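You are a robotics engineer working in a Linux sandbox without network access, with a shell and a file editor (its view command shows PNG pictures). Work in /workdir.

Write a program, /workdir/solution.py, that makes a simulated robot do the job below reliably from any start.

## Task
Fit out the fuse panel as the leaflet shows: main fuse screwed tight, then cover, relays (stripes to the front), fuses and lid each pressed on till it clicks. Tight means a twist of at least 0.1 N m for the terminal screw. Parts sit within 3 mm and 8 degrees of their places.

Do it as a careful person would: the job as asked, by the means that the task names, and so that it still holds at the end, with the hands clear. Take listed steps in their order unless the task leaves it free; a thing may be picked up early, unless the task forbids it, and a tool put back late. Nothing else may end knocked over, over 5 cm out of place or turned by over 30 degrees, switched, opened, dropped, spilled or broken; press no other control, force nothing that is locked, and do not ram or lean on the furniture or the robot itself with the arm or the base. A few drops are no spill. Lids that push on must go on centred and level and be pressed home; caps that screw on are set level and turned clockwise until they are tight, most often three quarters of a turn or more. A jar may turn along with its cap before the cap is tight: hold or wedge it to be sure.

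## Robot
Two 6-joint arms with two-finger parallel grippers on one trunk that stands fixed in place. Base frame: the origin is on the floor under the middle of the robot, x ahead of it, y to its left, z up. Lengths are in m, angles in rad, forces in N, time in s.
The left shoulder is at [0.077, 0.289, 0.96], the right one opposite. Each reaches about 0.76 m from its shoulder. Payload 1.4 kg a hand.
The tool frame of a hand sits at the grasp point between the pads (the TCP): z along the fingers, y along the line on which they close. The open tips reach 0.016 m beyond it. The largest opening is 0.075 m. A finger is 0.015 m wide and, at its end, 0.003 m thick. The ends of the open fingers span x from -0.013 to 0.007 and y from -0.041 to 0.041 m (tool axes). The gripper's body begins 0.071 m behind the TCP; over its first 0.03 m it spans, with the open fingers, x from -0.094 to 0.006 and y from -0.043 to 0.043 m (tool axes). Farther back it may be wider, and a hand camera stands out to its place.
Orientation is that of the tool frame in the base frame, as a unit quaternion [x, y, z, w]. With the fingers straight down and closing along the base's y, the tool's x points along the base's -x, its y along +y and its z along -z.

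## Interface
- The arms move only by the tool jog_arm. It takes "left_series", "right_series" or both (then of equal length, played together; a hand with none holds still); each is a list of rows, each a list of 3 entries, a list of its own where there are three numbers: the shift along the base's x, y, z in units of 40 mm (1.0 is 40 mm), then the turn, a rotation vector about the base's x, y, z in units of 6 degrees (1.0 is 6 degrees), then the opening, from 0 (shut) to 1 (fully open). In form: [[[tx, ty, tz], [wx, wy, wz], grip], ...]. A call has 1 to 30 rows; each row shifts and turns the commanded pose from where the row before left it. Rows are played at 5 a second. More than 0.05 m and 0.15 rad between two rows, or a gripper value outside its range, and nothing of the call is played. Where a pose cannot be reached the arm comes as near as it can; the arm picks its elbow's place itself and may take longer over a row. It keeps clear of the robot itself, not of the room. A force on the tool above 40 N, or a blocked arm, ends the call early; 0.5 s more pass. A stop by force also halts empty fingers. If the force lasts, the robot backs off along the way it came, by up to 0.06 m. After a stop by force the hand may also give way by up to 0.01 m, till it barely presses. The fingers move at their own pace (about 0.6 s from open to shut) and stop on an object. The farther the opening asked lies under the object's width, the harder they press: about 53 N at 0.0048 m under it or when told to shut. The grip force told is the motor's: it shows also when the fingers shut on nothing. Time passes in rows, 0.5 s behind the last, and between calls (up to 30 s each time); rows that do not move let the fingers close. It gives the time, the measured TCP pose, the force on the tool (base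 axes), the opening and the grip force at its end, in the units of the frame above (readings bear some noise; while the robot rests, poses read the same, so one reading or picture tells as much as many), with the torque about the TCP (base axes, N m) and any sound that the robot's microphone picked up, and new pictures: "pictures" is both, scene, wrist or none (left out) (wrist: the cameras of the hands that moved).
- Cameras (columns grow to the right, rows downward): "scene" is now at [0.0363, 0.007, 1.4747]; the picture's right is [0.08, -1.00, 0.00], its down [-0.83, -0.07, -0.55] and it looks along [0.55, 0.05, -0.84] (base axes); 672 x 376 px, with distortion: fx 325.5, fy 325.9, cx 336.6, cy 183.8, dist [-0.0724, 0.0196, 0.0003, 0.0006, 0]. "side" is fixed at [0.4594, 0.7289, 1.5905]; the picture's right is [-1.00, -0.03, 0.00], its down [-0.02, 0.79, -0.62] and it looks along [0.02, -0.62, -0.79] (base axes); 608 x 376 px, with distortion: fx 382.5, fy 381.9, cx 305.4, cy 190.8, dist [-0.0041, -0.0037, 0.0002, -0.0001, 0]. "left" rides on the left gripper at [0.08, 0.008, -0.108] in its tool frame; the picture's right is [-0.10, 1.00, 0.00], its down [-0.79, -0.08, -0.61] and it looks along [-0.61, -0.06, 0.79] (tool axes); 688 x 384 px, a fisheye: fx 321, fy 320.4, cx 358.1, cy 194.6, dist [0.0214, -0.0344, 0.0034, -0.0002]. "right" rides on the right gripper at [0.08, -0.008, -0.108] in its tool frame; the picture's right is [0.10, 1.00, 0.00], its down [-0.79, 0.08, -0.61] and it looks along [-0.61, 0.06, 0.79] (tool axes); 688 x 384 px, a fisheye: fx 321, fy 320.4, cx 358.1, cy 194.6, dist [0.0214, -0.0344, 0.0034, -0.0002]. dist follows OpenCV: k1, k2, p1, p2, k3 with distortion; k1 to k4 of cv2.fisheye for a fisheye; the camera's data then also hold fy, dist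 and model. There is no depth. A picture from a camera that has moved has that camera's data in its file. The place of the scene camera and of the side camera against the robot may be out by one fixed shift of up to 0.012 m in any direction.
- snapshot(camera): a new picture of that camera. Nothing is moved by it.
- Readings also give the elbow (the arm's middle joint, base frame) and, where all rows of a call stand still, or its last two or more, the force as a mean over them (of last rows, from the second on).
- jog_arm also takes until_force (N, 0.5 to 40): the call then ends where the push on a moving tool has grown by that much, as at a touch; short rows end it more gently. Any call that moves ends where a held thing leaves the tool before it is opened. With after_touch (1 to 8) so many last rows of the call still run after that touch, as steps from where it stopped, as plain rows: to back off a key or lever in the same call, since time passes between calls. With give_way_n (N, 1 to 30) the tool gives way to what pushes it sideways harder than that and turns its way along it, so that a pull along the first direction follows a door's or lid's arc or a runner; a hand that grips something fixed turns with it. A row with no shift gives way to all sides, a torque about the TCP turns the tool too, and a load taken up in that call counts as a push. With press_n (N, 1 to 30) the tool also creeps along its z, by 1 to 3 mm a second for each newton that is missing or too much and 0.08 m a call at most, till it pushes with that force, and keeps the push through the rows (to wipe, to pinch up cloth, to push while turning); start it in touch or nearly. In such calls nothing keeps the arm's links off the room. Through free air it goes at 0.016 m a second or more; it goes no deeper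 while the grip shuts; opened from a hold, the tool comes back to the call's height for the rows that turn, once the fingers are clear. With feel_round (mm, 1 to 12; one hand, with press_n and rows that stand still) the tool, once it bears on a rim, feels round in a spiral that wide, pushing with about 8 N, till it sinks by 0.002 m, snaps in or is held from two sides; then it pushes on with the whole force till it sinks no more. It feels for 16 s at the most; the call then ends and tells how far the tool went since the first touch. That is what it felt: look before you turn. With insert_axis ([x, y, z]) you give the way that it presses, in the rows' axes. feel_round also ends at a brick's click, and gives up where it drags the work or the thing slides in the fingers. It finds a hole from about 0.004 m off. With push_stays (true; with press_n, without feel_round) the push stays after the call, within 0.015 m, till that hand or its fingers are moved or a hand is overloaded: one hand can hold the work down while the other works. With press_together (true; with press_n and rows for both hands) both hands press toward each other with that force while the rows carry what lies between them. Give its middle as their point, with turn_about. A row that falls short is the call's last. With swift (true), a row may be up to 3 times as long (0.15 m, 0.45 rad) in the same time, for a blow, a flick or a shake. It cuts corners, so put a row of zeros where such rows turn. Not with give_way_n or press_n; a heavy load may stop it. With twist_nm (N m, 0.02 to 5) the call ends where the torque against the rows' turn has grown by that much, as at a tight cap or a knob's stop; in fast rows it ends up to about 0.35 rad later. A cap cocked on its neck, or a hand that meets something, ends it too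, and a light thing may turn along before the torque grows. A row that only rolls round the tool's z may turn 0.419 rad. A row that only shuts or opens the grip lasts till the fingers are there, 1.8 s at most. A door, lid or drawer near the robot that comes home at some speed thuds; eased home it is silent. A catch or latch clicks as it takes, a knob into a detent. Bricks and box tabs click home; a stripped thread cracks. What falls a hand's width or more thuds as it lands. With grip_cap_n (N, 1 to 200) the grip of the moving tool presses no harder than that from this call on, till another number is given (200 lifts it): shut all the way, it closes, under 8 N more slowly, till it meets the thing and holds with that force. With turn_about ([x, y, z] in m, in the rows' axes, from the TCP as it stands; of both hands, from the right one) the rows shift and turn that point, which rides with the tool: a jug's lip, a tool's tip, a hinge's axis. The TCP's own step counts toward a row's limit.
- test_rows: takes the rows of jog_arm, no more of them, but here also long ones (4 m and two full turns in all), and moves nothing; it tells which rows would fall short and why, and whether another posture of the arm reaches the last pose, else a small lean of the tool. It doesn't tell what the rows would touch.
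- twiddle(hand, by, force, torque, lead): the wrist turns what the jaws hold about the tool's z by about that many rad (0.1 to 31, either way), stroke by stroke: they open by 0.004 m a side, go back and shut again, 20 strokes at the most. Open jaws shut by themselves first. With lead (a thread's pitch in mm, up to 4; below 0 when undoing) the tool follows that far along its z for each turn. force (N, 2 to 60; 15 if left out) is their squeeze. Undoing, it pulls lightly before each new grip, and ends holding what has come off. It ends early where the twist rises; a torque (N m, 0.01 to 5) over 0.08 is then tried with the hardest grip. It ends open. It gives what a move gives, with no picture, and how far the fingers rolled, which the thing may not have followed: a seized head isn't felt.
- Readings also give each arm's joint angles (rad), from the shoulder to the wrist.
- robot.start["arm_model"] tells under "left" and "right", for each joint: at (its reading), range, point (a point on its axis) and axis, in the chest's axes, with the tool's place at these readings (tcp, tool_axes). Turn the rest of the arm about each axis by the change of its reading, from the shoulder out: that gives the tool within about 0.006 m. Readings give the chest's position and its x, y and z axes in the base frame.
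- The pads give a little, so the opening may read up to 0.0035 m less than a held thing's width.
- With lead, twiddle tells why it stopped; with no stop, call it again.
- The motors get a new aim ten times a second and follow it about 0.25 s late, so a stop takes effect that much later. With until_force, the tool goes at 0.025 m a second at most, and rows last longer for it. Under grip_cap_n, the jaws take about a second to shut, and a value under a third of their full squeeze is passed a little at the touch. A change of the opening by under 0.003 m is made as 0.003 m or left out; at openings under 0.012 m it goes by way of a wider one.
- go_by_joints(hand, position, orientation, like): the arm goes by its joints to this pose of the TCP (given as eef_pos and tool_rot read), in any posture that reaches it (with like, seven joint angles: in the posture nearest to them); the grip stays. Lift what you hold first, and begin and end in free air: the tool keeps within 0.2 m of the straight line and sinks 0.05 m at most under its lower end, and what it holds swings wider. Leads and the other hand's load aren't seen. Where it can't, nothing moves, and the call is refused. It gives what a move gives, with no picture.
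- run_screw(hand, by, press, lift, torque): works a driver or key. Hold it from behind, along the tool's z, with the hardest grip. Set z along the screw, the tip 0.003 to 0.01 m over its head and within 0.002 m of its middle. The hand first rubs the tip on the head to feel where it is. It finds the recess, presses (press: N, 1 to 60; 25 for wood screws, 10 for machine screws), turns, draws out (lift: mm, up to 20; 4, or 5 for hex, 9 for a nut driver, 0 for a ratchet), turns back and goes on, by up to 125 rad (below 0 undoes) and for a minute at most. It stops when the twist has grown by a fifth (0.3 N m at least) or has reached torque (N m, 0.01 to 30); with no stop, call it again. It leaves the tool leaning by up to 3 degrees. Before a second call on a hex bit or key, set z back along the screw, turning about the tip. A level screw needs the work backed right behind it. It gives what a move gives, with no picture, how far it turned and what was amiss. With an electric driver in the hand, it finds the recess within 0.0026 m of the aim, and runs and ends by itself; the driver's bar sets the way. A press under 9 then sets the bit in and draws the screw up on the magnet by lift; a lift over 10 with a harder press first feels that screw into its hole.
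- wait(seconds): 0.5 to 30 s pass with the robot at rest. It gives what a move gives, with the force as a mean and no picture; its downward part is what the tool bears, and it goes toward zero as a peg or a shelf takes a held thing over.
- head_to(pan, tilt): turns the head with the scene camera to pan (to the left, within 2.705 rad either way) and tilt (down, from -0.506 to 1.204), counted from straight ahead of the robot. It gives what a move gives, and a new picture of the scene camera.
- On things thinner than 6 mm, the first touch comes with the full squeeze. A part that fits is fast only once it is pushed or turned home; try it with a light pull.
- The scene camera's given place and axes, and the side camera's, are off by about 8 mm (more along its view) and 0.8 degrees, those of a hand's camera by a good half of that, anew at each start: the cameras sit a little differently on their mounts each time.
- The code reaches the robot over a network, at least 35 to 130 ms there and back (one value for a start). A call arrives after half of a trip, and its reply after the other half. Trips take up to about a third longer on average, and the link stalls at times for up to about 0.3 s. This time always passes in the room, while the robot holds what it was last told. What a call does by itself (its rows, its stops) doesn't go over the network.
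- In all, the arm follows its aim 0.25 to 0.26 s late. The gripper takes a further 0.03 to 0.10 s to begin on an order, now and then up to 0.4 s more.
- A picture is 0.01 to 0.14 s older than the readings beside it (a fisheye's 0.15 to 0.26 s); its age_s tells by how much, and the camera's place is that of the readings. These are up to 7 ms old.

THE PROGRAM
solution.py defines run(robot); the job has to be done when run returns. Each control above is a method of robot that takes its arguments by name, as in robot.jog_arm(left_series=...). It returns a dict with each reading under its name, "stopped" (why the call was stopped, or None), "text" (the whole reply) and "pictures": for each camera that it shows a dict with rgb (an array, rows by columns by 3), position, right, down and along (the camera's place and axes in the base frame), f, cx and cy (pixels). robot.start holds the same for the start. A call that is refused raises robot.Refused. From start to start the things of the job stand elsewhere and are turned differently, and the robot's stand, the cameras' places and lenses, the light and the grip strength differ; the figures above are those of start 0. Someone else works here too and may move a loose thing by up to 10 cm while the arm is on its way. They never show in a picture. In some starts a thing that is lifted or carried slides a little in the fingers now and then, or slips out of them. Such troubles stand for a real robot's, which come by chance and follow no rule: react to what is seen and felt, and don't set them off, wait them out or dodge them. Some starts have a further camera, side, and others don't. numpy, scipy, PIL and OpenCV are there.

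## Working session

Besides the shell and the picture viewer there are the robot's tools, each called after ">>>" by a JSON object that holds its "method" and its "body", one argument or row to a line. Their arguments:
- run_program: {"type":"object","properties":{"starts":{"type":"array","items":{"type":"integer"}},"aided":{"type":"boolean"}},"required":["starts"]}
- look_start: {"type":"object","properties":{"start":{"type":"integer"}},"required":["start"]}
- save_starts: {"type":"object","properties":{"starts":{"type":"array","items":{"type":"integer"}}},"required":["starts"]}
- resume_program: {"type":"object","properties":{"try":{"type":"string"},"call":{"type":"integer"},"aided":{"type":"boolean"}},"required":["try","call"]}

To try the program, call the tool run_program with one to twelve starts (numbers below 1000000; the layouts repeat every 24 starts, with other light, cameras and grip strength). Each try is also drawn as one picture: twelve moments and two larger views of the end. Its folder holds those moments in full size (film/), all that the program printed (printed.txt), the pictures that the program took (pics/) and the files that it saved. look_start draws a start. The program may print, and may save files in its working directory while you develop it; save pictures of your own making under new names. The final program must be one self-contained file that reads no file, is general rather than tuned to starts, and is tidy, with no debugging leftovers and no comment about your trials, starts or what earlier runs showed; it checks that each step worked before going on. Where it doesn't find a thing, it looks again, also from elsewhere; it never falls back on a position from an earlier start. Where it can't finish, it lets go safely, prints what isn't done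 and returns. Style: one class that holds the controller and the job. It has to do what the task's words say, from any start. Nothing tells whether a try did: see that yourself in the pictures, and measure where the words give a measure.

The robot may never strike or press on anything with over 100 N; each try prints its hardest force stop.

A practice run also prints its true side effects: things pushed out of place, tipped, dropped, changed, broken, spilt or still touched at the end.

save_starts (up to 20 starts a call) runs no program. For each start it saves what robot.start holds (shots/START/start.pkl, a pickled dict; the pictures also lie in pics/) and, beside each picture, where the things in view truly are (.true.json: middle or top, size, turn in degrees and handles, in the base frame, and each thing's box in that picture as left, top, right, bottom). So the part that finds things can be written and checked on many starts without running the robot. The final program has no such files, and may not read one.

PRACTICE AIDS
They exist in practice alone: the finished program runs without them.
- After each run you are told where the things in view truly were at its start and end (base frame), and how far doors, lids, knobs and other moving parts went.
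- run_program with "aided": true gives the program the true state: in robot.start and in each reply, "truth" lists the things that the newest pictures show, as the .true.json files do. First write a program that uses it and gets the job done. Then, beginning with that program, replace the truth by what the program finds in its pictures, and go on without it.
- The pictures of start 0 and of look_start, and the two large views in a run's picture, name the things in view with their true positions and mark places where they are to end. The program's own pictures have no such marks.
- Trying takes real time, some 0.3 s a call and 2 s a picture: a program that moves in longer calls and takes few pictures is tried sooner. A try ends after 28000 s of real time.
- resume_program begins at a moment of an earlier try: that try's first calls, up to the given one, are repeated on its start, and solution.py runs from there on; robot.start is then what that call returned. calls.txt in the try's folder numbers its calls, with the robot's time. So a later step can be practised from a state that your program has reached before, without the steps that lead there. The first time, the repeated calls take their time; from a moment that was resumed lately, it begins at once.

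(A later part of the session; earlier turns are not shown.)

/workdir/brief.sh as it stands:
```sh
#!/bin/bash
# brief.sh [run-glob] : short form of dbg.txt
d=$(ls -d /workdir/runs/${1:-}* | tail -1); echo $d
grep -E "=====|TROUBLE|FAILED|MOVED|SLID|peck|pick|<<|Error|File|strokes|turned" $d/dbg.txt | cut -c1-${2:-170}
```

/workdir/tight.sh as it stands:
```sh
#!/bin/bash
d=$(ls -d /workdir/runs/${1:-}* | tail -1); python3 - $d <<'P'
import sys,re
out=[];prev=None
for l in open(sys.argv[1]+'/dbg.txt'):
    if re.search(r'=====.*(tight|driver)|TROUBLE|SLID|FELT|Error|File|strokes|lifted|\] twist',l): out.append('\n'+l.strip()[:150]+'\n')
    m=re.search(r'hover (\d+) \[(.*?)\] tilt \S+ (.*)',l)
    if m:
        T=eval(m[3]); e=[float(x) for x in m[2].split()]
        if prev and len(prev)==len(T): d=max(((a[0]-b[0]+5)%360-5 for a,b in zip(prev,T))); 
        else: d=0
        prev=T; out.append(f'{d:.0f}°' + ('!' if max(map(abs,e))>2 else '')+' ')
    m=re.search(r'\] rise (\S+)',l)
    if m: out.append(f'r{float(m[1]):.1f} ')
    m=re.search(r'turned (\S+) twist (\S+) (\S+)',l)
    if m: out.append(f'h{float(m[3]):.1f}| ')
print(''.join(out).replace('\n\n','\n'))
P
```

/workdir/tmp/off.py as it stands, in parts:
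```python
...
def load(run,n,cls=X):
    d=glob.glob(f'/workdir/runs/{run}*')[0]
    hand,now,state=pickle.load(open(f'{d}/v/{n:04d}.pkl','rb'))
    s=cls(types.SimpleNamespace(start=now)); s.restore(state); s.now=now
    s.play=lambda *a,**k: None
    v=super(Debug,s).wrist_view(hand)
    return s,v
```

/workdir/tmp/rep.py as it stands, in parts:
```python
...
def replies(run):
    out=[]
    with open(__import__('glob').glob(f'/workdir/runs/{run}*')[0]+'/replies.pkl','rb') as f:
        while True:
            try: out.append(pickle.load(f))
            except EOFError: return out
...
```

```bash
cd /workdir; ./brief.sh 058_start73 170 | grep -v "turned 98" | head -150; ./tight.sh 058_start73 | tail -30
```

```text
/workdir/runs/058_start73
[0] ===== 0 finding the parts 0.00 cpu 0.75
[7] ===== 1 laying the main fuse 15.30 cpu 4.63
[12] pick main fuse right tilt 60.00 heading 27.95 margin 0.16
[22] pick main fuse right tilt 35.00 heading 30.00 margin 0.52
[30] peck [0.00 0.00] [0.00 0.00] [ 1.27 -0.45 -1.10] 
[33] ===== 2 starting screw 0 78.00 cpu 17.97
[33] pick screw 0 right tilt 50.00 heading -1.67 margin 0.56
[44] peck [0.00 0.00] [0.00 0.00] [ 0.45  0.13 -0.41] 
[47] ===== 3 starting screw 1 110.00 cpu 24.16
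[47] pick screw 1 right tilt 59.00 heading 13.35 margin 0.40
[55] peck [0.00 0.00] [0.00 0.00] [-2.02 -1.38  0.80] 
[58] ===== 4 tightening screw 0 138.80 cpu 31.06
[59] pick driver right tilt 50.00 heading 17.92 margin 0.96
[65] strokes 104.00 from 68.32
[119]    << jog_arm 343.10 stopped in row 17 (right hand): the torque grew by the amount asked; the commanded pose is now the measured one stopped in row 17 (right hand):
[119] turned 83.48 twist -0.0259 -1.76
[124] ===== 5 tightening screw 1 349.70 cpu 56.39
[125] strokes 128.00 from 69.97
[179]    << jog_arm 524.10 stopped in row 7 (right hand): the torque grew by the amount asked; the commanded pose is now the measured one stopped in row 7 (right hand): t
[179] turned 25.40 twist -0.0140 -2.58
[185] ===== 6 putting the screwdriver back 532.10 cpu 69.03
[189] peck [0.00 0.00] [0.00 0.00] [-0.28  0.63 28.23] 
[192] ===== 7 the cover 547.00 cpu 70.57
[193] pick cover right tilt 40.00 heading -21.64 margin 0.66
[201] peck [0.00 0.00] [0.00 0.00] [ 0.98 -0.64  9.88] 
[205]    << jog_arm 570.40  heard: snap
[208] ===== 8 a blue relay 573.60 cpu 73.77
[209] pick relay 01 right tilt 50.00 heading -53.72 margin 0.64
[217] peck [0.00 0.00] [0.00 0.00] [0.58 0.52 6.33] 
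[220]    << jog_arm 602.00  heard: snap
[223] ===== 9 a white relay 605.30 cpu 80.04
[223] pick relay 00 right tilt 40.00 heading 36.48 margin 0.90
[231] peck [0.00 0.00] [0.00 0.00] [0.03 0.05 7.44] 
[235]    << jog_arm 628.20  heard: snap
[238] ===== 10 a white relay 631.50 cpu 83.98
[238] pick relay 10 right tilt 40.00 heading 36.28 margin 0.70
[246] peck [0.00 0.00] [0.00 0.00] [-0.24  0.01  7.33] 
[249]    << jog_arm 652.70  heard: snap
[252] ===== 11 a brown relay 655.90 cpu 87.04
[252] pick relay 11 right tilt 20.00 heading 35.72 margin 0.91
[259]    << jog_arm 681.20 stopped in row 7 (right hand): the force on the tool changed by as much as was asked; the commanded pose now lies on the row's line, as far alo
[262] pick relay 11 right tilt 30.00 heading 65.37 margin 0.51
[270] peck [0.00 0.00] [0.00 0.00] [ 0.46 -0.08  7.00] 
[274]    << jog_arm 709.30  heard: snap
[277] ===== 12 a green fuse 712.50 cpu 102.09
[283] pick fuse 01 left tilt 35.00 heading -18.61 margin 1.07
[291] peck [0.00 0.00] [0.00 0.00] [-0.67  0.17  9.22] 
[294]    << jog_arm 758.50  heard: snap
[297] ===== 13 a yellow fuse 761.80 cpu 110.30
[297] pick fuse 03 left tilt 40.00 heading -18.79 margin 0.83
[305] peck [0.00 0.00] [0.00 0.00] [ 0.11 -0.12 12.06] 
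[306] peck [-0.75  0.00] [-0.08  0.08] [-0.67 -0.09  9.16] 
[309]    << jog_arm 785.20  heard: snap
[312] ===== 14 a red fuse 788.90 cpu 113.58
[312] pick fuse 13 left tilt 40.00 heading -18.94 margin 0.63
[320] peck [0.00 0.00] [0.00 0.00] [-0.64  0.40  8.63] 
[323]    << jog_arm 816.20  heard: snap
[326] ===== 15 a orange fuse 819.40 cpu 122.14
[326] pick fuse 00 left tilt 45.00 heading -19.05 margin 0.97
[334] peck [0.00 0.00] [0.00 0.00] [ 1.80  0.64 12.36] 
[335] peck [0.00 0.00] [-1.00 -0.45] [ 1.15  1.03 12.25] 
[336] peck [-0.75  0.00] [-1.81 -1.17] [-1.20 -0.26  8.52] 
[338]    << jog_arm 859.90  heard: snap
[341] ===== 16 a blue fuse 863.00 cpu 139.09
[341] pick fuse 11 left tilt 25.00 heading -18.80 margin 1.06
[349] peck [0.00 0.00] [0.00 0.00] [-0.13 -0.19  9.31] 
[353]    << jog_arm 886.60  heard: snap
[356] ===== 17 a orange fuse 889.90 cpu 142.38
[356] pick fuse 02 left tilt 30.00 heading -18.97 margin 1.09
[364] peck [0.00 0.00] [0.00 0.00] [-0.94  0.35  9.23] 
[367]    << jog_arm 910.60  heard: snap
[370] ===== 18 a yellow fuse 913.60 cpu 145.36
[370] pick fuse 10 left tilt 30.00 heading -18.69 margin 1.06
[378] peck [0.00 0.00] [0.00 0.00] [ 0.31  0.97 12.76] 
[379] peck [0.00 0.00] [-0.22 -0.68] [ 1.80 -0.79 13.05] 
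[380] peck [-0.75  0.00] [-1.22 -0.12] [-1.28 -0.24  8.63] 
[382]    << jog_arm 942.50  heard: snap
[385] ===== 19 a green fuse 945.60 cpu 151.07
[385] pick fuse 12 left tilt 35.00 heading -18.86 margin 0.79
[393] peck [0.00 0.00] [0.00 0.00] [ 1.05  1.40 12.65] 
[394] peck [0.00 0.00] [-0.74 -0.98] [ 0.55  2.44 12.66] 
[395] peck [-0.75  0.00] [-1.12 -1.98] [-1.33  1.11  8.21] 
[397]    << jog_arm 972.60  heard: snap
[400] ===== 20 the lid 975.40 cpu 155.21
[401] pick lid left tilt 45.00 heading 12.88 margin 0.64
[409] peck [0.00 0.00] [0.00 0.00] [0.28 0.37 0.74] 
[414]    << jog_arm 1007.50  heard: snap

[58] ===== 4 tightening screw 0 138.80 cpu 31.06
[65] strokes 104.00 from 68.32
0°! 0° r4.8 h-3.4| 0° r4.6 h-4.4| 0°! 0° r4.2 h-4.0| 0° r4.0 h-3.8| 0° r4.0 h-2.9| 0° r3.8 h-3.5| 0° r3.4 h-3.7| 0° r3.0 h-3.5| 0° r3.0 h-3.7| 0° r2.8 h-2.5| 0° r2.6 h-2.5| 0° r2.2 h-3.5| 0° r2.4 h-3.3| 0° r2.2 h-2.8| 0° r1.8 h-3.3| 0° r2.0 h-3.1| 0° r2.2 h-3.1| 0° r1.8 h-3.1| 0° r1.8 h-4.3| 0° r1.4 h-3.7| 0° r1.6 h-3.9| 0° r1.2 h-3.6| 0° r1.2 h-3.5| 0° r1.2 h-1.8| 
[120] twist 0.0200 -0.0040 []
[121] twist 0.18 -0.0042 []
[122] twist 0.29 -0.0044 []
[123] twist 0.31 -0.0045 []
[124] lifted []
[124] ===== 5 tightening screw 1 349.70 cpu 56.39
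[125] strokes 128.00 from 69.97
0° h-4.1| 0° h-4.4| 0° h-4.0| 0° h-3.7| 0° h-4.2| 0° h-4.4| 0° h-4.5| 0° h-4.9| 0° h-4.7| 0° h-4.8| 0° h-4.6| 0° h-4.6| 0° h-5.1| 0° h-4.7| 0° h-4.5| 0° h-5.2| 0° h-4.5| 0° h-5.1| 0° r1.6 h-4.7| 0° h-4.7| 0° r1.4 h-4.8| 0° h-4.5| 0° h-4.6| 0° h-4.3| 0° r-0.0 h-2.6| 
[180] twist 0.12 -0.0034 []
[181] twist 0.16 -0.0032 []
[182] twist 0.23 -0.0029 []
[183] twist 0.28 -0.0032 []
[184] twist 0.31 -0.0033 []
[185] lifted []
[185] ===== 6 putting the screwdriver back 532.10 cpu 69.03
```

View /workdir/runs/058_start73/film.png

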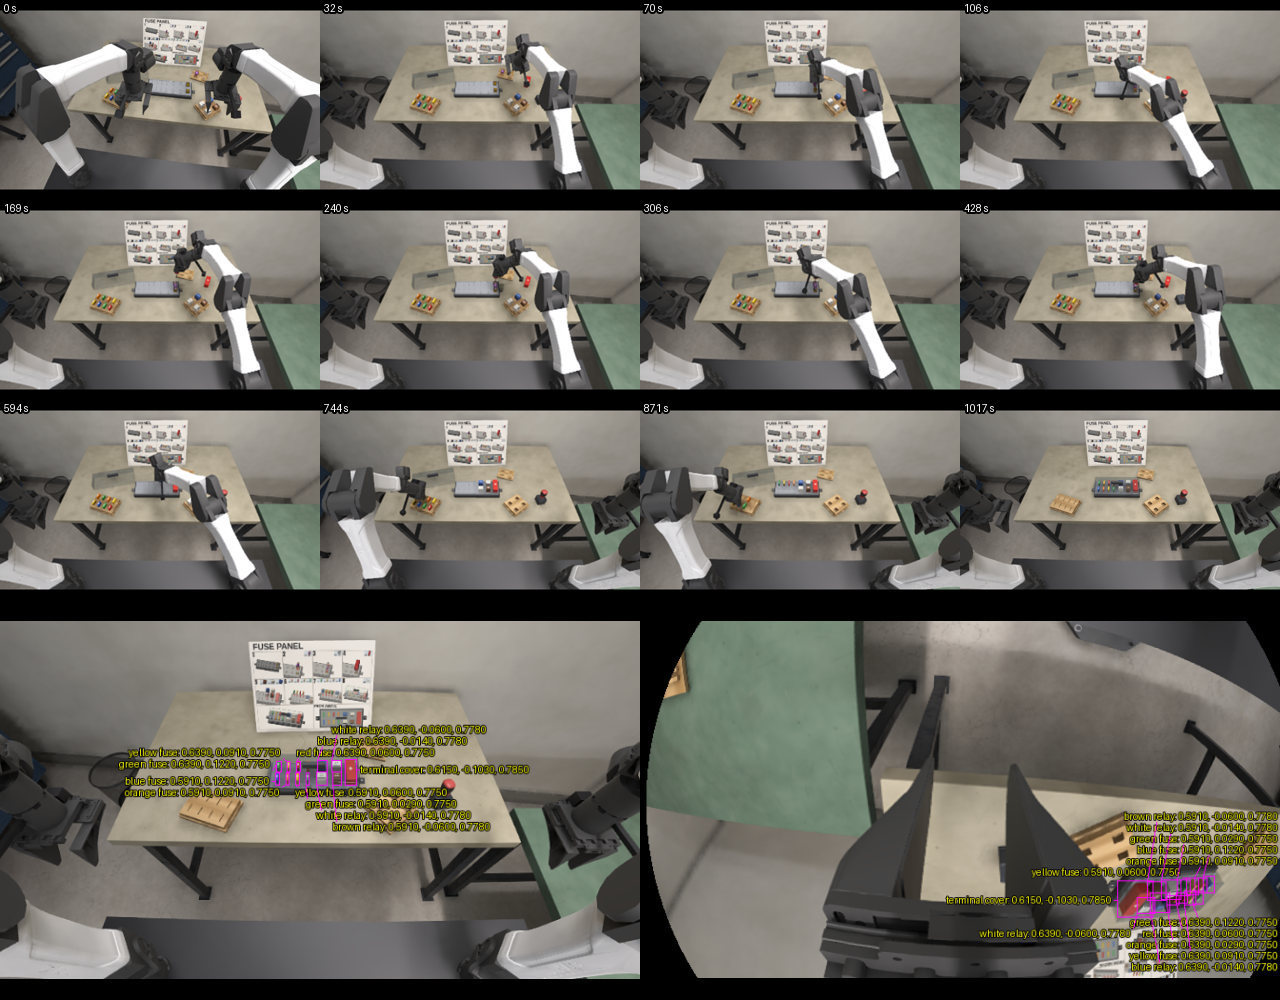

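```bash
cd /workdir; ls runs/058_start73 | head -40; head -5 runs/058_start73/calls.txt | cut -c1-300; ls runs/058_start73/pics | head; ls runs/058_start73/pics | wc -l; cat runs/058_start73/pics/$(ls runs/058_start73/pics | grep json | sed -n 6p); df -h /workdir | tail -1; cat tmp/rep.py | head -30; sed -n 1,539p dev/core.py | grep -n "def make_view" -A22
```

```text
calls.txt
ck_end.pkl
ck_s1.pkl
ck_s10.pkl
ck_s11.pkl
ck_s12.pkl
ck_s13.pkl
ck_s14.pkl
ck_s15.pkl
ck_s16.pkl
ck_s17.pkl
ck_s18.pkl
ck_s19.pkl
ck_s2.pkl
ck_s20.pkl
ck_s3.pkl
ck_s4.pkl
ck_s5.pkl
ck_s6.pkl
ck_s7.pkl
ck_s8.pkl
ck_s9.pkl
dbg.txt
film
film.png
pics
printed.txt
replies.pkl
solution.py
v
1 2.9 s jog_arm
2 6.0 s jog_arm
3 7.2 s head_to
4 11.2 s jog_arm
5 12.9 s jog_arm
000_left.json
000_left.png
000_right.json
000_right.png
000_scene.json
000_scene.png
000_side.json
000_side.png
004_scene.json
004_scene.png
398
{"position": [0.1708, -0.4779, 1.0789], "right": [-0.0952, 0.9955, -0.0034], "down": [0.7868, 0.0774, 0.6124], "along": [0.6099, 0.0556, -0.7905], "f": 321.0, "cx": 358.1, "cy": 194.6, "fy": 320.4, "dist": [0.0214, -0.0344, 0.0034, -0.0002], "model": "fisheye", "age_s": 0.259}/dev/vda        252G  6.3G   75G   8% /
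import sys; sys.path.insert(0,'/workdir/dev')
from hook import *
def replies(run):
    out=[]
    with open(__import__('glob').glob(f'/workdir/runs/{run}*')[0]+'/replies.pkl','rb') as f:
        while True:
            try: out.append(pickle.load(f))
            except EOFError: return out
def rd(r,h): return frame(r[f"{h}_eef_pos"], Rotation.from_quat(r[f"{h}_tool_rot"]).as_matrix())
168:def make_view(picture):
169-    axes = np.array([picture["right"], picture["down"], picture["along"]], float).T
170-    left, _, right = np.linalg.svd(axes)
171-    return SimpleNamespace(rgb=picture["rgb"].astype(np.float32), pose=frame(picture["position"], left @ right),
172-                           focal=np.array([picture["f"], picture["fy"]]), dist=np.array(picture["dist"], float),
173-                           centre=np.array([picture["cx"], picture["cy"]]), fisheye=picture["model"] == "fisheye",
174-                           blockers=[])
175-
176-
177-def project(view, points):
178-    local = (points - view.pose[:3, 3]) @ view.pose[:3, :3]
179-    k = view.dist
180-    radius = np.hypot(local[..., 0], local[..., 1]) + 1e-12
181-    if view.fisheye:
182-        angle = np.minimum(np.arctan2(radius, local[..., 2]), 1.5)
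183-        square = angle ** 2
184-        scale = angle * (1 + square * (k[0] + square * (k[1] + square * (k[2] + square * k[3])))) / radius
185-    else:
186-        tangent = np.minimum(radius / np.maximum(local[..., 2], 1e-6), 2.0)
187-        square = tangent ** 2
188-        scale = tangent * (1 + square * (k[0] + square * (k[1] + square * k[4]))) / radius
189-    return local[..., :2] * scale[..., None] * view.focal + view.centre
190-
```

>>> {"method": "save_starts", "body": {
  "starts": [73]
}}

```text
shots/73: start.pkl, pics/000_scene.true.json, pics/000_right.true.json, pics/000_left.true.json, pics/000_side.true.json
```

```bash
cd /workdir; ls runs/058_start73/pics | sed -n 1,24p | tr '\n' ' '; ls runs/058_start73/v | sed -n 1,20p | tr '\n' ' '
cat > tmp/replay_built.py <<'EOF'
"""Feeds the built file with the recorded replies of a run, and compares the calls it makes."""
import sys, pickle, glob, json, importlib.util, numpy as np, time
from PIL import Image
run,start,path=sys.argv[1],sys.argv[2],sys.argv[3]
D=glob.glob(f'/workdir/runs/{run}*')[0]
R=[]
with open(D+'/replies.pkl','rb') as f:
    while True:
        try: R.append(pickle.load(f))
        except EOFError: break
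spec=importlib.util.spec_from_file_location('built',path); B=importlib.util.module_from_spec(spec); spec.loader.exec_module(B)
scenes=sorted(glob.glob(D+'/pics/*_scene.png'))[1:]
def flatn(x):
    if isinstance(x,(list,tuple)): return [z for y in x for z in flatn(y)]
    return [x]
class Stop(BaseException): pass
class Robot:
    Refused=Exception
    def __init__(s): s.start=pickle.load(open(f'/workdir/shots/{start}/start.pkl','rb')); s.i=0; s.worst=0
    def call(s,k,kw):
        n,k0,kw0,r=R[s.i]; s.i+=1
        if k!=k0 or kw.keys()!=kw0.keys(): print('DIFFERENT',n,k,k0,kw.keys(),kw0.keys()); raise Stop
        for key in kw:
            a,b=flatn(kw[key]),flatn(kw0[key])
            if len(a)!=len(b): print('LENGTH',n,key); raise Stop
            if not isinstance(a[0],str):
                d=np.abs(np.array(a,float)-np.array(b,float)).max()
                if d>s.worst*1.5+1e-4: print(n,key,'diff',d)
                s.worst=max(s.worst,d)
        r=dict(r); r['pictures']={}
        try: r['pictures']=pickle.load(open(f'{D}/v/{n:04d}.pkl','rb'))[1]['pictures']
        except FileNotFoundError: pass
        if k=='head_to':
            p=scenes.pop(0); r['pictures']={'scene':dict(json.load(open(p[:-3]+'json')),rgb=np.array(Image.open(p).convert('RGB')))}
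        return r
    def jog_arm(s,**kw): return s.call('jog_arm',kw)
    def head_to(s,**kw): return s.call('head_to',kw)
sys.path.insert(0,'/workdir/dev')
r=Robot()
try: B.run(r)
except Stop: pass
print('calls',r.i,'of',len(R),'worst',r.worst,'cpu',time.process_time())
EOF
python build.py final.py; (timeout 560 python tmp/replay_built.py 058 73 final.py 2>&1 | tail -20)
```

```text
000_left.json 000_left.png 000_right.json 000_right.png 000_scene.json 000_scene.png 000_side.json 000_side.png 004_scene.json 004_scene.png 005_right.json 005_right.png 006_right.json 006_right.png 008_left.json 008_left.png 009_left.json 009_left.png 010_right.json 010_right.png 012_right.json 012_right.png 013_right.json 013_right.png 0004.pkl 0005.pkl 0006.pkl 0007.pkl 0008.jpg 0008.pkl 0009.jpg 0009.pkl 0010.jpg 0010.pkl 0011.jpg 0011.pkl 0012.jpg 0012.pkl 0013.jpg 0013.pkl 0014.jpg 0014.pkl 0019.jpg 0019.pkl 1739 lines
The fuse panel is fitted out.
calls 418 of 418 worst 0 cpu 150.309686739
```

>>> {"method": "run_program", "body": {
  "starts": [67]
}}

```text
start 67: the program ran to its end; ended at 1083 s after 455 calls; force stops 1, the hardest at 43 N; side effects: none; picture: runs/060_start67/film.png
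truly, at the start (base frame, m): main fuse middle [0.734, -0.082, 0.763], turned -114.0 degrees; green fuse middle [0.512, 0.334, 0.771], turned -102.0 degrees; yellow fuse middle [0.473, 0.38, 0.771], turned -102.0 degrees; red fuse middle [0.45, 0.274, 0.771], turned -102.0 degrees; orange fuse middle [0.504, 0.299, 0.771], turned -102.0 degrees; blue fuse middle [0.465, 0.344, 0.771], turned -102.0 degrees; orange fuse middle [0.519, 0.37, 0.771], turned -102.0 degrees; yellow fuse middle [0.497, 0.264, 0.771], turned -102.0 degrees; green fuse middle [0.458, 0.309, 0.771], turned -102.0 degrees; blue relay middle [0.502, -0.254, 0.773], turned 165.0 degrees; white relay middle [0.467, -0.182, 0.773], turned -105.0 degrees; white relay middle [0.517, -0.196, 0.773], turned -105.0 degrees; brown relay middle [0.451, -0.24, 0.773], turned -15.0 degrees; terminal cover middle [0.732, -0.31, 0.755], turned -106.0 degrees; fuse panel lid middle [0.676, 0.394, 0.772], turned -110.0 degrees; relay holder middle [0.484, -0.218, 0.753], turned -105.0 degrees
truly, at the end (base frame, m): main fuse middle [0.615, -0.053, 0.787], turned -90.0 degrees; green fuse middle [0.639, 0.172, 0.775], turned -90.0 degrees; yellow fuse middle [0.591, 0.11, 0.775], turned -90.0 degrees; red fuse middle [0.639, 0.11, 0.775], turned -90.0 degrees; orange fuse middle [0.591, 0.141, 0.775], turned -90.0 degrees; blue fuse middle [0.591, 0.172, 0.775], turned -90.0 degrees; orange fuse middle [0.639, 0.079, 0.775], turned -90.0 degrees; yellow fuse middle [0.639, 0.141, 0.775], turned -90.0 degrees; green fuse middle [0.591, 0.079, 0.775], turned -90.0 degrees; blue relay middle [0.639, 0.036, 0.778], turned -89.0 degrees; white relay middle [0.592, 0.036, 0.778], turned -90.0 degrees;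 white relay middle [0.639, -0.01, 0.778], turned -90.0 degrees; brown relay middle [0.591, -0.01, 0.778], turned -90.0 degrees; terminal cover middle [0.615, -0.053, 0.785], turned -90.0 degrees; fuse panel lid middle [0.615, 0.06, 0.794], turned -90.0 degrees; stubby screwdriver middle [0.537, -0.361, 0.794], turned -76.0 degrees
a white relay: the relay 10 did not click
The fuse panel is fitted out.
```

```bash
cd /workdir; ./brief.sh 060_start67 190 | grep -v "turned 98" | head -150; ./tight.sh 060_start67 | tail -30
```

```text
/workdir/runs/060_start67
[0] ===== 0 finding the parts 0.00 cpu 0.62
[7] ===== 1 laying the main fuse 14.20 cpu 4.19
[12] pick main fuse right tilt 58.00 heading 20.60 margin 0.49
[19] SLID [0.03 0.09 1.54] [ 0.06 -0.05  0.01]
[22] pick main fuse right tilt 40.00 heading 15.00 margin 0.49
[30] peck [0.00 0.00] [0.00 0.00] [ 2.33 -0.14 -0.22] 
[33] ===== 2 starting screw 0 74.50 cpu 16.50
[33] pick screw 0 right tilt 45.00 heading 6.48 margin 0.59
[42] peck [0.00 0.00] [0.00 0.00] [2.68 2.01 6.40] 
[43] peck [-1.25 -0.75] [-1.00 -1.00] [-0.03  0.14  6.56] 
[44] peck [1.25 0.75] [-1.85 -1.62] [0.80 0.99 6.54] 
[45] peck [-1.25 -0.75] [-1.54 -1.79] [-1.75 -0.94  0.85] 
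[48] ===== 3 starting screw 1 107.50 cpu 21.17
[48] pick screw 1 right tilt 53.00 heading 6.18 margin 0.55
[57] peck [0.00 0.00] [0.00 0.00] [-0.79 -0.48  0.27] 
[60] ===== 4 tightening screw 0 132.40 cpu 24.95
[61] pick driver right tilt 60.00 heading 35.64 margin 0.66
[68] strokes 108.00 from 73.01
[123]    << jog_arm 345.70 stopped in row 15 (right hand): the torque grew by the amount asked; the commanded pose is now the measured one stopped in row 15 (right hand): the torque grew by 
[123] turned 75.64 twist -0.0105 -2.97
[130] ===== 5 tightening screw 1 354.50 cpu 67.17
[131] strokes 128.00 from 72.95
[186]    << jog_arm 526.40 stopped in row 6 (right hand): the torque grew by the amount asked; the commanded pose is now the measured one stopped in row 6 (right hand): the torque grew by th
[186] turned 20.14 twist 0.0222 -2.87
[193] ===== 6 putting the screwdriver back 535.20 cpu 80.06
[198] peck [0.00 0.00] [0.00 0.00] [-3.95  1.55 34.09] 
[199] peck [0.00 0.00] [ 1.00 -1.00] [-2.01 -0.63 33.53] 
[200] peck [0.75 0.00] [ 2.00 -0.56] [ 3.80 -0.28 24.08] 
[203] ===== 7 the cover 557.20 cpu 82.51
[204] pick cover right tilt 50.00 heading -16.07 margin 0.52
[212] peck [0.00 0.00] [0.00 0.00] [ 0.94 -0.32 10.92] 
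[216]    << jog_arm 581.10  heard: snap
[219] ===== 8 a blue relay 584.40 cpu 85.19
[220] pick relay 01 right tilt 20.00 heading -15.24 margin 0.94
[227]    << jog_arm 628.10 stopped in row 7 (right hand): the force on the tool changed by as much as was asked; the commanded pose now lies on the row's line, as far along as the tool got s
[230] pick relay 01 right tilt 55.00 heading -66.06 margin 0.54
[238] peck [0.00 0.00] [0.00 0.00] [-0.77 -0.35  7.24] 
[242]    << jog_arm 657.80  heard: snap
[245] ===== 9 a white relay 661.10 cpu 119.43
[245] pick relay 00 right tilt 50.00 heading -15.30 margin 0.81
[253] peck [0.00 0.00] [0.00 0.00] [0.35 0.08 7.63] 
[257]    << jog_arm 683.40  heard: snap
[260] ===== 10 a white relay 686.80 cpu 122.41
[260] pick relay 10 right tilt 45.00 heading -15.29 margin 0.72
[268] peck [0.00 0.00] [0.00 0.00] [-0.82 -0.19  7.63] 
[284]    << jog_arm 727.60 stopped in row 3 (right hand): the force on the tool passed its limit at 43 N (the readings are from after the stop); the commanded pose is now the measured one st
[285]    << jog_arm 728.50  stops so far: 1, the hardest at 43 N
[286]    << jog_arm 729.70  stops so far: 1, the hardest at 43 N
[286] TROUBLE a white relay the relay 10 did not click 
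[287]    << jog_arm 731.50  stops so far: 1, the hardest at 43 N
[288]    << jog_arm 737.20  stops so far: 1, the hardest at 43 N
[289]    << head_to 738.20  stops so far: 1, the hardest at 43 N
[289] pick relay 10 left tilt 35.00 heading -0.00 margin 0.51
[290]    << jog_arm 744.70  stops so far: 1, the hardest at 43 N
[291]    << jog_arm 749.00  stops so far: 1, the hardest at 43 N
[292]    << jog_arm 754.20  stops so far: 1, the hardest at 43 N
[293]    << jog_arm 756.80  stops so far: 1, the hardest at 43 N
[294]    << jog_arm 759.60  stops so far: 1, the hardest at 43 N
[295]    << jog_arm 761.00  stops so far: 1, the hardest at 43 N
[296]    << jog_arm 762.60  stops so far: 1, the hardest at 43 N
[297]    << jog_arm 763.60  stops so far: 1, the hardest at 43 N
[298]    << jog_arm 764.80  stops so far: 1, the hardest at 43 N
[299]    << jog_arm 766.30  stops so far: 1, the hardest at 43 N
[300]    << jog_arm 768.20  stops so far: 1, the hardest at 43 N
[301]    << jog_arm 770.60  stops so far: 1, the hardest at 43 N
[301] peck [0.00 0.00] [0.00 0.00] [ 0.72 -0.45  8.00] 
[302]    << jog_arm 772.20  stops so far: 1, the hardest at 43 N
[303]    << jog_arm 773.40  stops so far: 1, the hardest at 43 N
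[304]    << jog_arm 774.60  stops so far: 1, the hardest at 43 N
[305]    << jog_arm 775.70  heard: snap | stops so far: 1, the hardest at 43 N
[306]    << jog_arm 776.70  stops so far: 1, the hardest at 43 N
[307]    << jog_arm 777.60  stops so far: 1, the hardest at 43 N
[308]    << jog_arm 778.80  stops so far: 1, the hardest at 43 N
[308] ===== 11 a brown relay 778.80 cpu 139.37
[308] pick relay 11 right tilt 35.00 heading 74.91 margin 0.75
[309]    << jog_arm 784.40  stops so far: 1, the hardest at 43 N
[310]    << jog_arm 788.10  stops so far: 1, the hardest at 43 N
[311]    << jog_arm 789.60  stops so far: 1, the hardest at 43 N
[312]    << jog_arm 791.10  stops so far: 1, the hardest at 43 N
[313]    << jog_arm 792.10  stops so far: 1, the hardest at 43 N
[314]    << jog_arm 793.20  stops so far: 1, the hardest at 43 N
[315]    << jog_arm 799.20  stops so far: 1, the hardest at 43 N
[316]    << jog_arm 801.00  stops so far: 1, the hardest at 43 N
[317]    << jog_arm 803.40  stops so far: 1, the hardest at 43 N
[317] peck [0.00 0.00] [0.00 0.00] [0.90 0.29 6.39] 
[318]    << jog_arm 805.00  stops so far: 1, the hardest at 43 N
[319]    << jog_arm 806.20  stops so far: 1, the hardest at 43 N
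[320]    << jog_arm 807.30  heard: snap | stops so far: 1, the hardest at 43 N
[321]    << jog_arm 808.30  stops so far: 1, the hardest at 43 N
[322]    << jog_arm 809.30  stops so far: 1, the hardest at 43 N
[323]    << jog_arm 810.50  stops so far: 1, the hardest at 43 N
[323] ===== 12 a green fuse 810.50 cpu 143.41
[324]    << jog_arm 816.80  stops so far: 1, the hardest at 43 N
[325]    << jog_arm 819.80  stops so far: 1, the hardest at 43 N
[325] pick fuse 01 left tilt 35.00 heading -12.25 margin 1.03
[326]    << jog_arm 822.20  stops so far: 1, the hardest at 43 N
[327]    << jog_arm 823.60  stops so far: 1, the hardest at 43 N
[328]    << jog_arm 825.20  stops so far: 1, the hardest at 43 N
[329]    << jog_arm 826.10  stops so far: 1, the hardest at 43 N
[330]    << jog_arm 827.30  stops so far: 1, the hardest at 43 N
[331]    << jog_arm 831.20  stops so far: 1, the hardest at 43 N
[332]    << jog_arm 833.00  stops so far: 1, the hardest at 43 N
[333]    << jog_arm 835.40  stops so far: 1, the hardest at 43 N
[333] peck [0.00 0.00] [0.00 0.00] [-1.32 -0.23  6.25] 
[334]    << jog_arm 837.00  stops so far: 1, the hardest at 43 N
[335]    << jog_arm 838.20  heard: snap | stops so far: 1, the hardest at 43 N
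[336]    << jog_arm 838.90  stops so far: 1, the hardest at 43 N
[337]    << jog_arm 839.70  stops so far: 1, the hardest at 43 N
[338]    << jog_arm 840.90  stops so far: 1, the hardest at 43 N
[338] ===== 13 a yellow fuse 840.90 cpu 147.75
[338] pick fuse 03 left tilt 35.00 heading -12.19 margin 0.92
[339]    << jog_arm 843.60  stops so far: 1, the hardest at 43 N
[340]    << jog_arm 845.30  stops so far: 1, the hardest at 43 N
[341]    << jog_arm 846.90  stops so far: 1, the hardest at 43 N
[342]    << jog_arm 847.80  stops so far: 1, the hardest at 43 N
[343]    << jog_arm 849.00  stops so far: 1, the hardest at 43 N
[344]    << jog_arm 852.80  stops so far: 1, the hardest at 43 N
[345]    << jog_arm 854.60  stops so far: 1, the hardest at 43 N
[346]    << jog_arm 856.90  stops so far: 1, the hardest at 43 N
[346] peck [0.00 0.00] [0.00 0.00] [-0.76 -0.55  7.10] 
[347]    << jog_arm 861.10  stops so far: 1, the hardest at 43 N
[348]    << jog_arm 862.30  heard: snap | stops so far: 1, the hardest at 43 N
[349]    << jog_arm 863.10  stops so far: 1, the hardest at 43 N
[350]    << jog_arm 864.00  stops so far: 1, the hardest at 43 N
[351]    << jog_arm 865.20  stops so far: 1, the hardest at 43 N
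[351] ===== 14 a red fuse 865.20 cpu 153.05
[351] pick fuse 13 left tilt 40.00 heading -12.36 margin 0.62
[352]    << jog_arm 868.50  stops so far: 1, the hardest at 43 N
[353]    << jog_arm 872.00  stops so far: 1, the hardest at 43 N
[354]    << jog_arm 873.60  stops so far: 1, the hardest at 43 N
[355]    << jog_arm 874.70  stops so far: 1, the hardest at 43 N
[356]    << jog_arm 875.80  stops so far: 1, the hardest at 43 N
[357]    << jog_arm 880.30  stops so far: 1, the hardest at 43 N
[358]    << jog_arm 884.50  stops so far: 1, the hardest at 43 N
[359]    << jog_arm 889.30  stops so far: 1, the hardest at 43 N
[359] peck [0.00 0.00] [0.00 0.00] [ 1.22  0.38 12.36] 
[360]    << jog_arm 894.60  stops so far: 1, the hardest at 43 N
[360] peck [0.00 0.00] [-0.85 -0.27] [ 0.63  0.34 12.31] 
[361]    << jog_arm 899.90  stops so far: 1, the hardest at 43 N
[361] peck [-0.75  0.00] [-1.30 -0.51] [-1.49 -1.00  8.04] 
[362]    << jog_arm 903.80  stops so far: 1, the hardest at 43 N
[363]    << jog_arm 905.00  heard: snap | stops so far: 1, the hardest at 43 N
[364]    << jog_arm 905.80  stops so far: 1, the hardest at 43 N
[365]    << jog_arm 906.60  stops so far: 1, the hardest at 43 N
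[366]    << jog_arm 907.70  stops so far: 1, the hardest at 43 N
[366] ===== 15 a orange fuse 907.70 cpu 170.93
[366] pick fuse 00 left tilt 40.00 heading -12.34 margin 0.99
[367]    << jog_arm 911.30  stops so far: 1, the hardest at 43 N
[368]    << jog_arm 914.30  stops so far: 1, the hardest at 43 N

[19] SLID [0.03 0.09 1.54] [ 0.06 -0.05  0.01]
r2.8 
[60] ===== 4 tightening screw 0 132.40 cpu 24.95
[68] strokes 108.00 from 73.01
0°! 0° h-4.6| 0° h-5.9| 0°! 0°! 0° h-4.5| 0° h-5.5| 0° h-5.2| 0° h-5.0| 0° h-5.2| 0° h-5.1| 0° h-4.6| 0° h-4.9| 0° h-5.5| 0° h-4.8| 0° h-5.0| 0° h-5.2| 0° h-5.1| 0° h-5.1| 0° h-5.0| 0° h-5.5| 0° h-5.4| 0° h-5.0| 0° h-5.0| 0° h-5.3| 0° h-5.5| 0° h-3.0| 
[124] twist 0.18 -0.0052 []
[125] twist 0.22 -0.0052 []
[126] twist 0.13 -0.0048 []
[127] twist 0.26 -0.0049 []
[128] twist 0.25 -0.0053 []
[129] twist 0.33 -0.0053 []
[130] lifted []
[130] ===== 5 tightening screw 1 354.50 cpu 67.17
[131] strokes 128.00 from 72.95
0° h-5.2| 0° h-4.9| 0° h-5.2| 0° h-4.7| 0° h-4.8| 0° h-4.7| 0° h-5.3| 0° h-5.5| 0° h-5.3| 0° h-4.8| 0° h-4.4| 0° h-5.1| 0° h-5.4| 0° h-5.4| 0° h-5.3| 0° h-5.2| 0° h-5.4| 0° h-5.3| 0° h-5.4| 0° h-5.5| 0° h-5.7| 0° h-5.5| 0° h-5.4| 0° h-4.6| 0° h-2.9| 
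[187] twist 0.0927 -0.0040 []
[188] twist 0.18 -0.0038 []
[189] twist 0.19 -0.0040 []
[190] twist 0.24 -0.0038 []
[191] twist 0.26 -0.0037 []
[192] twist 0.31 -0.0040 []
[193] lifted []
[193] ===== 6 putting the screwdriver back 535.20 cpu 80.06
[286] TROUBLE a white relay the relay 10 did not click
```

View /workdir/runs/060_start67/film.png

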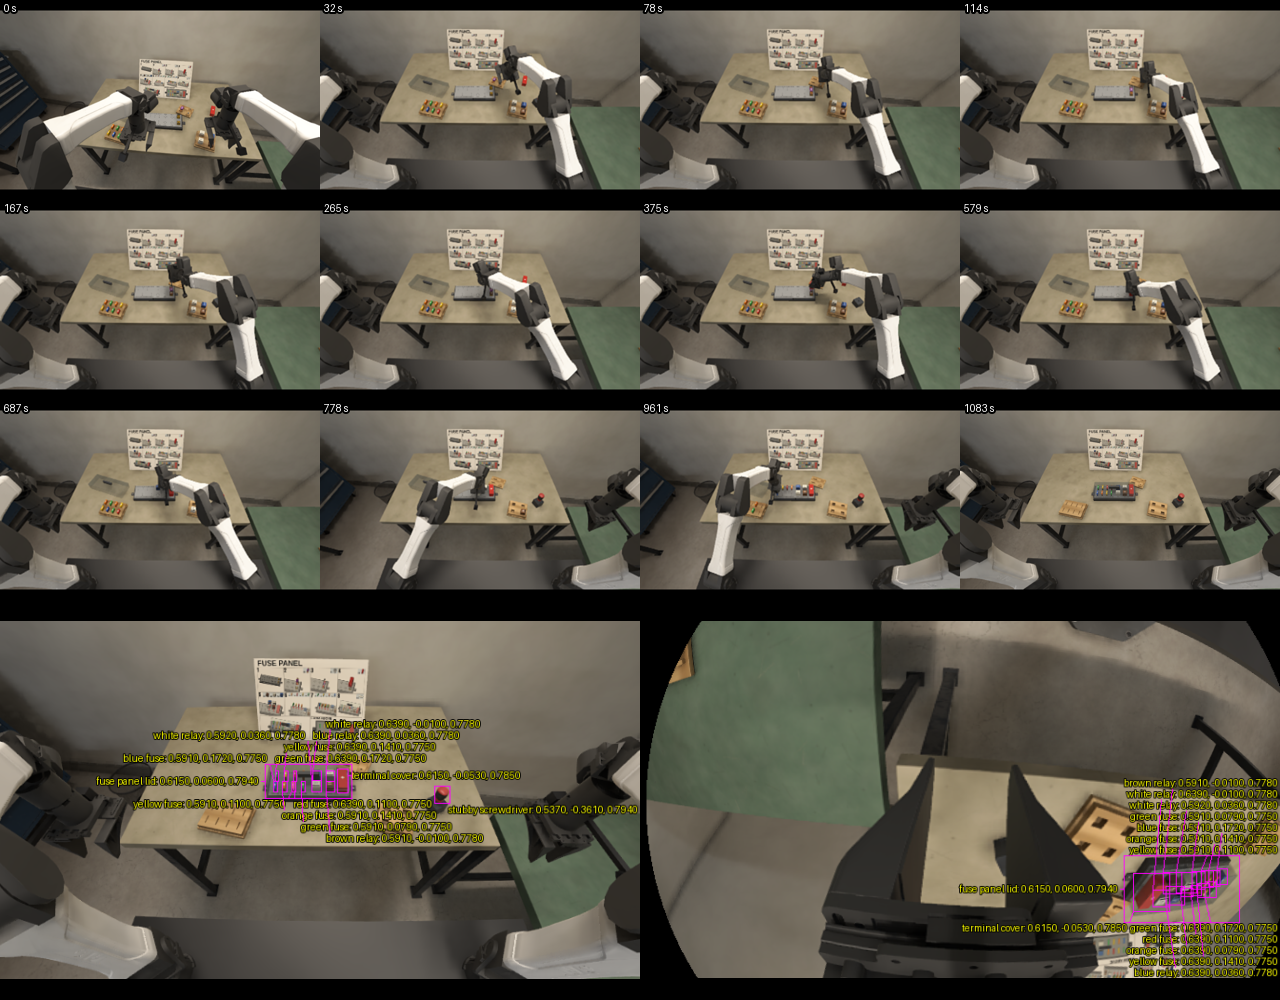

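```bash
cd /workdir; grep -v "stops so far" runs/060_start67/dbg.txt | awk '/^\[260\] =====/,/^\[308\] =====/' | cut -c1-200 | grep -v "shift\|travel room"; cat brief.sh; ./brief.sh 060_start67 150 | grep -v "turned 98\|jog_arm [0-9.]*  stops so" | tail -42
```

```text
[260] ===== 10 a white relay 686.80 cpu 122.41
[260] CHECKPOINT s10 call 260 t 686.80 real 2225.96
[260] pick relay 10 right tilt 45.00 heading -15.29 margin 0.72
[261] locate relay rack 0.75 252 [-0.17 -0.37 -0.03] [ 0.11 -0.14  0.03]
[262] locate relay rack 0.72 286 [-0.68  0.86 -0.17] [ 0.11 -0.09  0.17]
[264] shut t 695.00 tip [-145.24 -241.64   12.52] F [0.02 0.11 1.06] M [-0.02  0.02 -0.02] open 27.00 55.10
[264] hold relay 10 [0.31 0.11 0.62] [ 0.06 -0.07  0.18]
[266] locate panel 0.74 419 [-0.81 -0.27 -0.75] [-0.03  0.07 -0.05]
[266] fit relay 10 0.67 52 [ 0.02 -0.14  0.17 -0.01  0.01  0.00]
[266] fit relay 10 0.68 52 [ 0.03 -0.14  0.17 -0.01  0.01  0.00]
[266] off seat [-0.57  2.31 34.53] [ 0.08  0.18 -0.03] F [-1.80 -0.70  1.30] 700.50
[267] locate panel 0.64 371 [-0.64 -0.25 -0.69] [ 0.05  0.00 -0.11]
[267] fit relay 10 0.70 55 [ 0.02  0.04 -0.03  0.00  0.01 -0.00]
[267] fit relay 10 0.70 55 [ 0.03  0.04 -0.03  0.00  0.01 -0.00]
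[267] off seat [-1.42 -0.56 14.43] [-0.05  0.36 -0.12] F [-4.90 -3.60  0.10] 702.30
[268] locate panel 0.60 345 [-0.75 -0.95 -2.33] [-0.08  0.11 -0.11]
[268] off seat [-0.82 -0.19  7.63] [ 0.01 -0.19  0.36] F [-0.50  0.90  7.80] 704.60
[268] peck [0.00 0.00] [0.00 0.00] [-0.82 -0.19  7.63] 
[270] press 14 t 709.10 tip [-24.38 -25.00  14.93] F [-6.30 -1.80 19.60] M [-0.14  0.07 -0.02] open 27.00 54.60
[271] press 21 t 710.30 tip [-27.13 -26.76   9.83] F [-6.70 -1.70 24.80] M [-0.06  0.02 -0.01] open 27.00 55.00
[272] press 28 t 711.40 tip [-29.42 -28.20   3.46] F [-4.00  1.70 27.30] M [-0.06 -0.07  0.00] open 27.00 55.70
[274] locate panel 0.61 370 [ 0.10 -1.47 -1.36] [ 0.04  0.02 -0.21]
[274] off seat [-0.55 -0.07  4.42] [-0.63 -0.10  0.51] F [-5.60 -0.60  5.30] 713.30
[277] locate panel 0.73 448 [-1.23  1.17  0.64] [ 0.03 -0.11  0.03]
[279] press 14 t 721.70 tip [-20.46 -23.41  28.44] F [-0.50 -0.90 11.00] M [-0.03 -0.04 -0.02] open 0.00 41.50
[280] press 21 t 722.90 tip [-19.62 -25.74  26.26] F [ 0.20  0.00 16.20] M [-0.07 -0.09  0.01] open 0.00 41.70
[281] press 28 t 724.00 tip [-20.43 -27.50  21.15] F [-0.10 -0.90 20.80] M [-0.07 -0.16 -0.01] open 0.00 41.80
[282] press 35 t 725.20 tip [-23.46 -35.75  13.11] F [ 0.50 -2.10 24.50] M [ 0.00 -0.17 -0.01] open 0.00 41.40
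[283] press 42 t 726.30 tip [-24.59 -41.59   9.53] F [ 2.70 -0.70 29.20] M [-0.07 -0.21 -0.06] open 0.00 41.30
[284] press 49 t 727.60 tip [-13.71 -42.50  26.56] F [-8.30 -3.50 12.70] M [-0.04 -0.02 -0.13] open 0.00 42.30
[286] TROUBLE a white relay the relay 10 did not click 
[289] survey stand [ 0.52 -0.39] -95.45 0.79
[289] survey fuse rack [0.47 0.31] -12.00 0.60
[289] survey relay rack [ 0.47 -0.24] -15.09 0.81
[289] survey tray [ 0.72 -0.10] -23.55 0.85
[289] survey lid [0.67 0.38] -18.00 0.90
[289] pick relay 10 left tilt 35.00 heading -0.00 margin 0.51
[290] locate panel 0.73 520 [ 9.42 12.05 -5.84] [-2.88  1.45  1.79]
[291] locate panel 0.69 464 [0.79 1.45 0.47] [ 0.13  0.00 -0.05]
[292] locate panel 0.65 399 [ 1.33 -1.96  1.57] [-0.26 -0.32 -0.14]
[293] locate panel 0.64 439 [1.00 0.19 2.43] [-0.41 -0.16  0.00]
[294] locate panel 0.63 460 [-0.16  1.48  0.32] [ 0.01 -0.02  0.12]
[295] locate panel 0.64 447 [-0.41  0.45  0.22] [0.07 0.03 0.03]
[297] shut t 763.60 tip [-22.96 -25.68  16.22] F [-1.59  0.54  1.51] M [0.02 0.00 0.01] open 27.40 54.70
[297] hold relay 10 [ 0.76 -1.65 -0.17] [ 0.10 -0.04 -0.25]
[299] locate panel 0.71 413 [-0.66 -1.24  1.57] [ 0.00 -0.04 -0.22]
[299] fit relay 10 0.42 35 [-0.00  0.27  0.33  0.02 -0.00 -0.01]
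[299] fit relay 10 0.44 39 [-0.01  0.28  3.50  0.03 -0.01 -0.01]
[299] fit relay 10 0.44 39 [-0.01  0.28  3.50  0.03 -0.01 -0.01]
[299] fit relay 10 0.36 28 [-0.06  0.33 -4.08  0.02  0.01 -0.01]
[299] off seat [ 0.32  3.21 34.96] [ 0.07 -0.04  0.45] F [-2.20  0.30 -1.20] 766.30
[300] locate panel 0.70 398 [-1.08 -1.29  0.04] [-0.02  0.03 -0.20]
[300] fit relay 10 0.66 46 [ 0.11  0.01  2.11  0.03  0.01 -0.01]
[300] fit relay 10 0.41 37 [-0.03 -0.02  3.15  0.02  0.00 -0.00]
[300] off seat [ 0.74  2.30 23.09] [ 0.63 -0.29  0.01] F [-0.50 -0.30  0.30] 768.20
[301] locate panel 0.70 380 [-1.23  0.06 -1.11] [ 0.14  0.13 -0.10]
[301] off seat [ 0.72 -0.45  8.00] [ 0.12 -0.30 -0.04] F [1.50 0.10 4.90] 770.60
[301] peck [0.00 0.00] [0.00 0.00] [ 0.72 -0.45  8.00] 
[303] press 14 t 773.40 tip [-23.47 -21.78  14.05] F [-3.10 -0.20 17.80] M [ 0.08 -0.02  0.03] open 27.40 54.80
[304] press 21 t 774.60 tip [-25.30 -20.78   9.58] F [-3.40  0.70 22.00] M [ 0.08 -0.10  0.02] open 27.40 55.40
[305] press 28 t 775.70 tip [-27.76 -19.67   3.50] F [-3.60  1.60 25.20] M [-0.07 -0.29  0.01] open 27.40 55.10
[308] ===== 11 a brown relay 778.80 cpu 139.37
#!/bin/bash
# brief.sh [run-glob] : short form of dbg.txt
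d=$(ls -d /workdir/runs/${1:-}* | tail -1); echo $d
grep -E "=====|TROUBLE|FAILED|MOVED|SLID|peck|pick|<<|Error|File|strokes|turned" $d/dbg.txt | cut -c1-${2:-170}
[323] ===== 12 a green fuse 810.50 cpu 143.41
[325] pick fuse 01 left tilt 35.00 heading -12.25 margin 1.03
[333] peck [0.00 0.00] [0.00 0.00] [-1.32 -0.23  6.25] 
[335]    << jog_arm 838.20  heard: snap | stops so far: 1, the hardest at 43 N
[338] ===== 13 a yellow fuse 840.90 cpu 147.75
[338] pick fuse 03 left tilt 35.00 heading -12.19 margin 0.92
[346] peck [0.00 0.00] [0.00 0.00] [-0.76 -0.55  7.10] 
[348]    << jog_arm 862.30  heard: snap | stops so far: 1, the hardest at 43 N
[351] ===== 14 a red fuse 865.20 cpu 153.05
[351] pick fuse 13 left tilt 40.00 heading -12.36 margin 0.62
[359] peck [0.00 0.00] [0.00 0.00] [ 1.22  0.38 12.36] 
[360] peck [0.00 0.00] [-0.85 -0.27] [ 0.63  0.34 12.31] 
[361] peck [-0.75  0.00] [-1.30 -0.51] [-1.49 -1.00  8.04] 
[363]    << jog_arm 905.00  heard: snap | stops so far: 1, the hardest at 43 N
[366] ===== 15 a orange fuse 907.70 cpu 170.93
[366] pick fuse 00 left tilt 40.00 heading -12.34 margin 0.99
[374] peck [0.00 0.00] [0.00 0.00] [ 0.05  0.48 11.75] 
[375] peck [-0.75  0.00] [-0.04 -0.33] [-0.88  1.25  8.15] 
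[377]    << jog_arm 939.60  heard: snap | stops so far: 1, the hardest at 43 N
[380] ===== 16 a blue fuse 942.50 cpu 182.87
[380] pick fuse 11 left tilt 25.00 heading -12.29 margin 1.01
[388] peck [0.00 0.00] [0.00 0.00] [-0.40  0.00  8.99] 
[390]    << jog_arm 961.90  heard: snap | stops so far: 1, the hardest at 43 N
[393] ===== 17 a orange fuse 964.90 cpu 185.52
[393] pick fuse 02 left tilt 25.00 heading -12.59 margin 1.04
[401] peck [0.00 0.00] [0.00 0.00] [-0.01  0.02  8.50] 
[403]    << jog_arm 982.40  heard: snap | stops so far: 1, the hardest at 43 N
[406] ===== 18 a yellow fuse 985.30 cpu 187.60
[406] pick fuse 10 left tilt 30.00 heading -12.27 margin 0.99
[414] peck [0.00 0.00] [0.00 0.00] [ 1.03  0.29 12.72] 
[415] peck [0.00 0.00] [-0.72 -0.20] [-0.79  1.10 12.67] 
[416] peck [-0.75  0.00] [-0.17 -0.97] [-0.37  0.91 12.72] 
[417] peck [ 0.50 -0.50] [-0.43 -1.61] [-0.25 -1.05  7.08] 
[420]    << jog_arm 1015.70  heard: snap | stops so far: 1, the hardest at 43 N
[423] ===== 19 a green fuse 1018.60 cpu 192.09
[423] pick fuse 12 left tilt 30.00 heading -12.39 margin 0.85
[431] peck [0.00 0.00] [0.00 0.00] [-0.34 -0.02  8.85] 
[434]    << jog_arm 1038.80  heard: snap | stops so far: 1, the hardest at 43 N
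[437] ===== 20 the lid 1041.70 cpu 194.70
[438] pick lid left tilt 45.00 heading -19.74 margin 0.54
[446] peck [0.00 0.00] [0.00 0.00] [0.35 0.36 2.09] 
[451]    << jog_arm 1073.60  heard: snap | stops so far: 1, the hardest at 43 N
```

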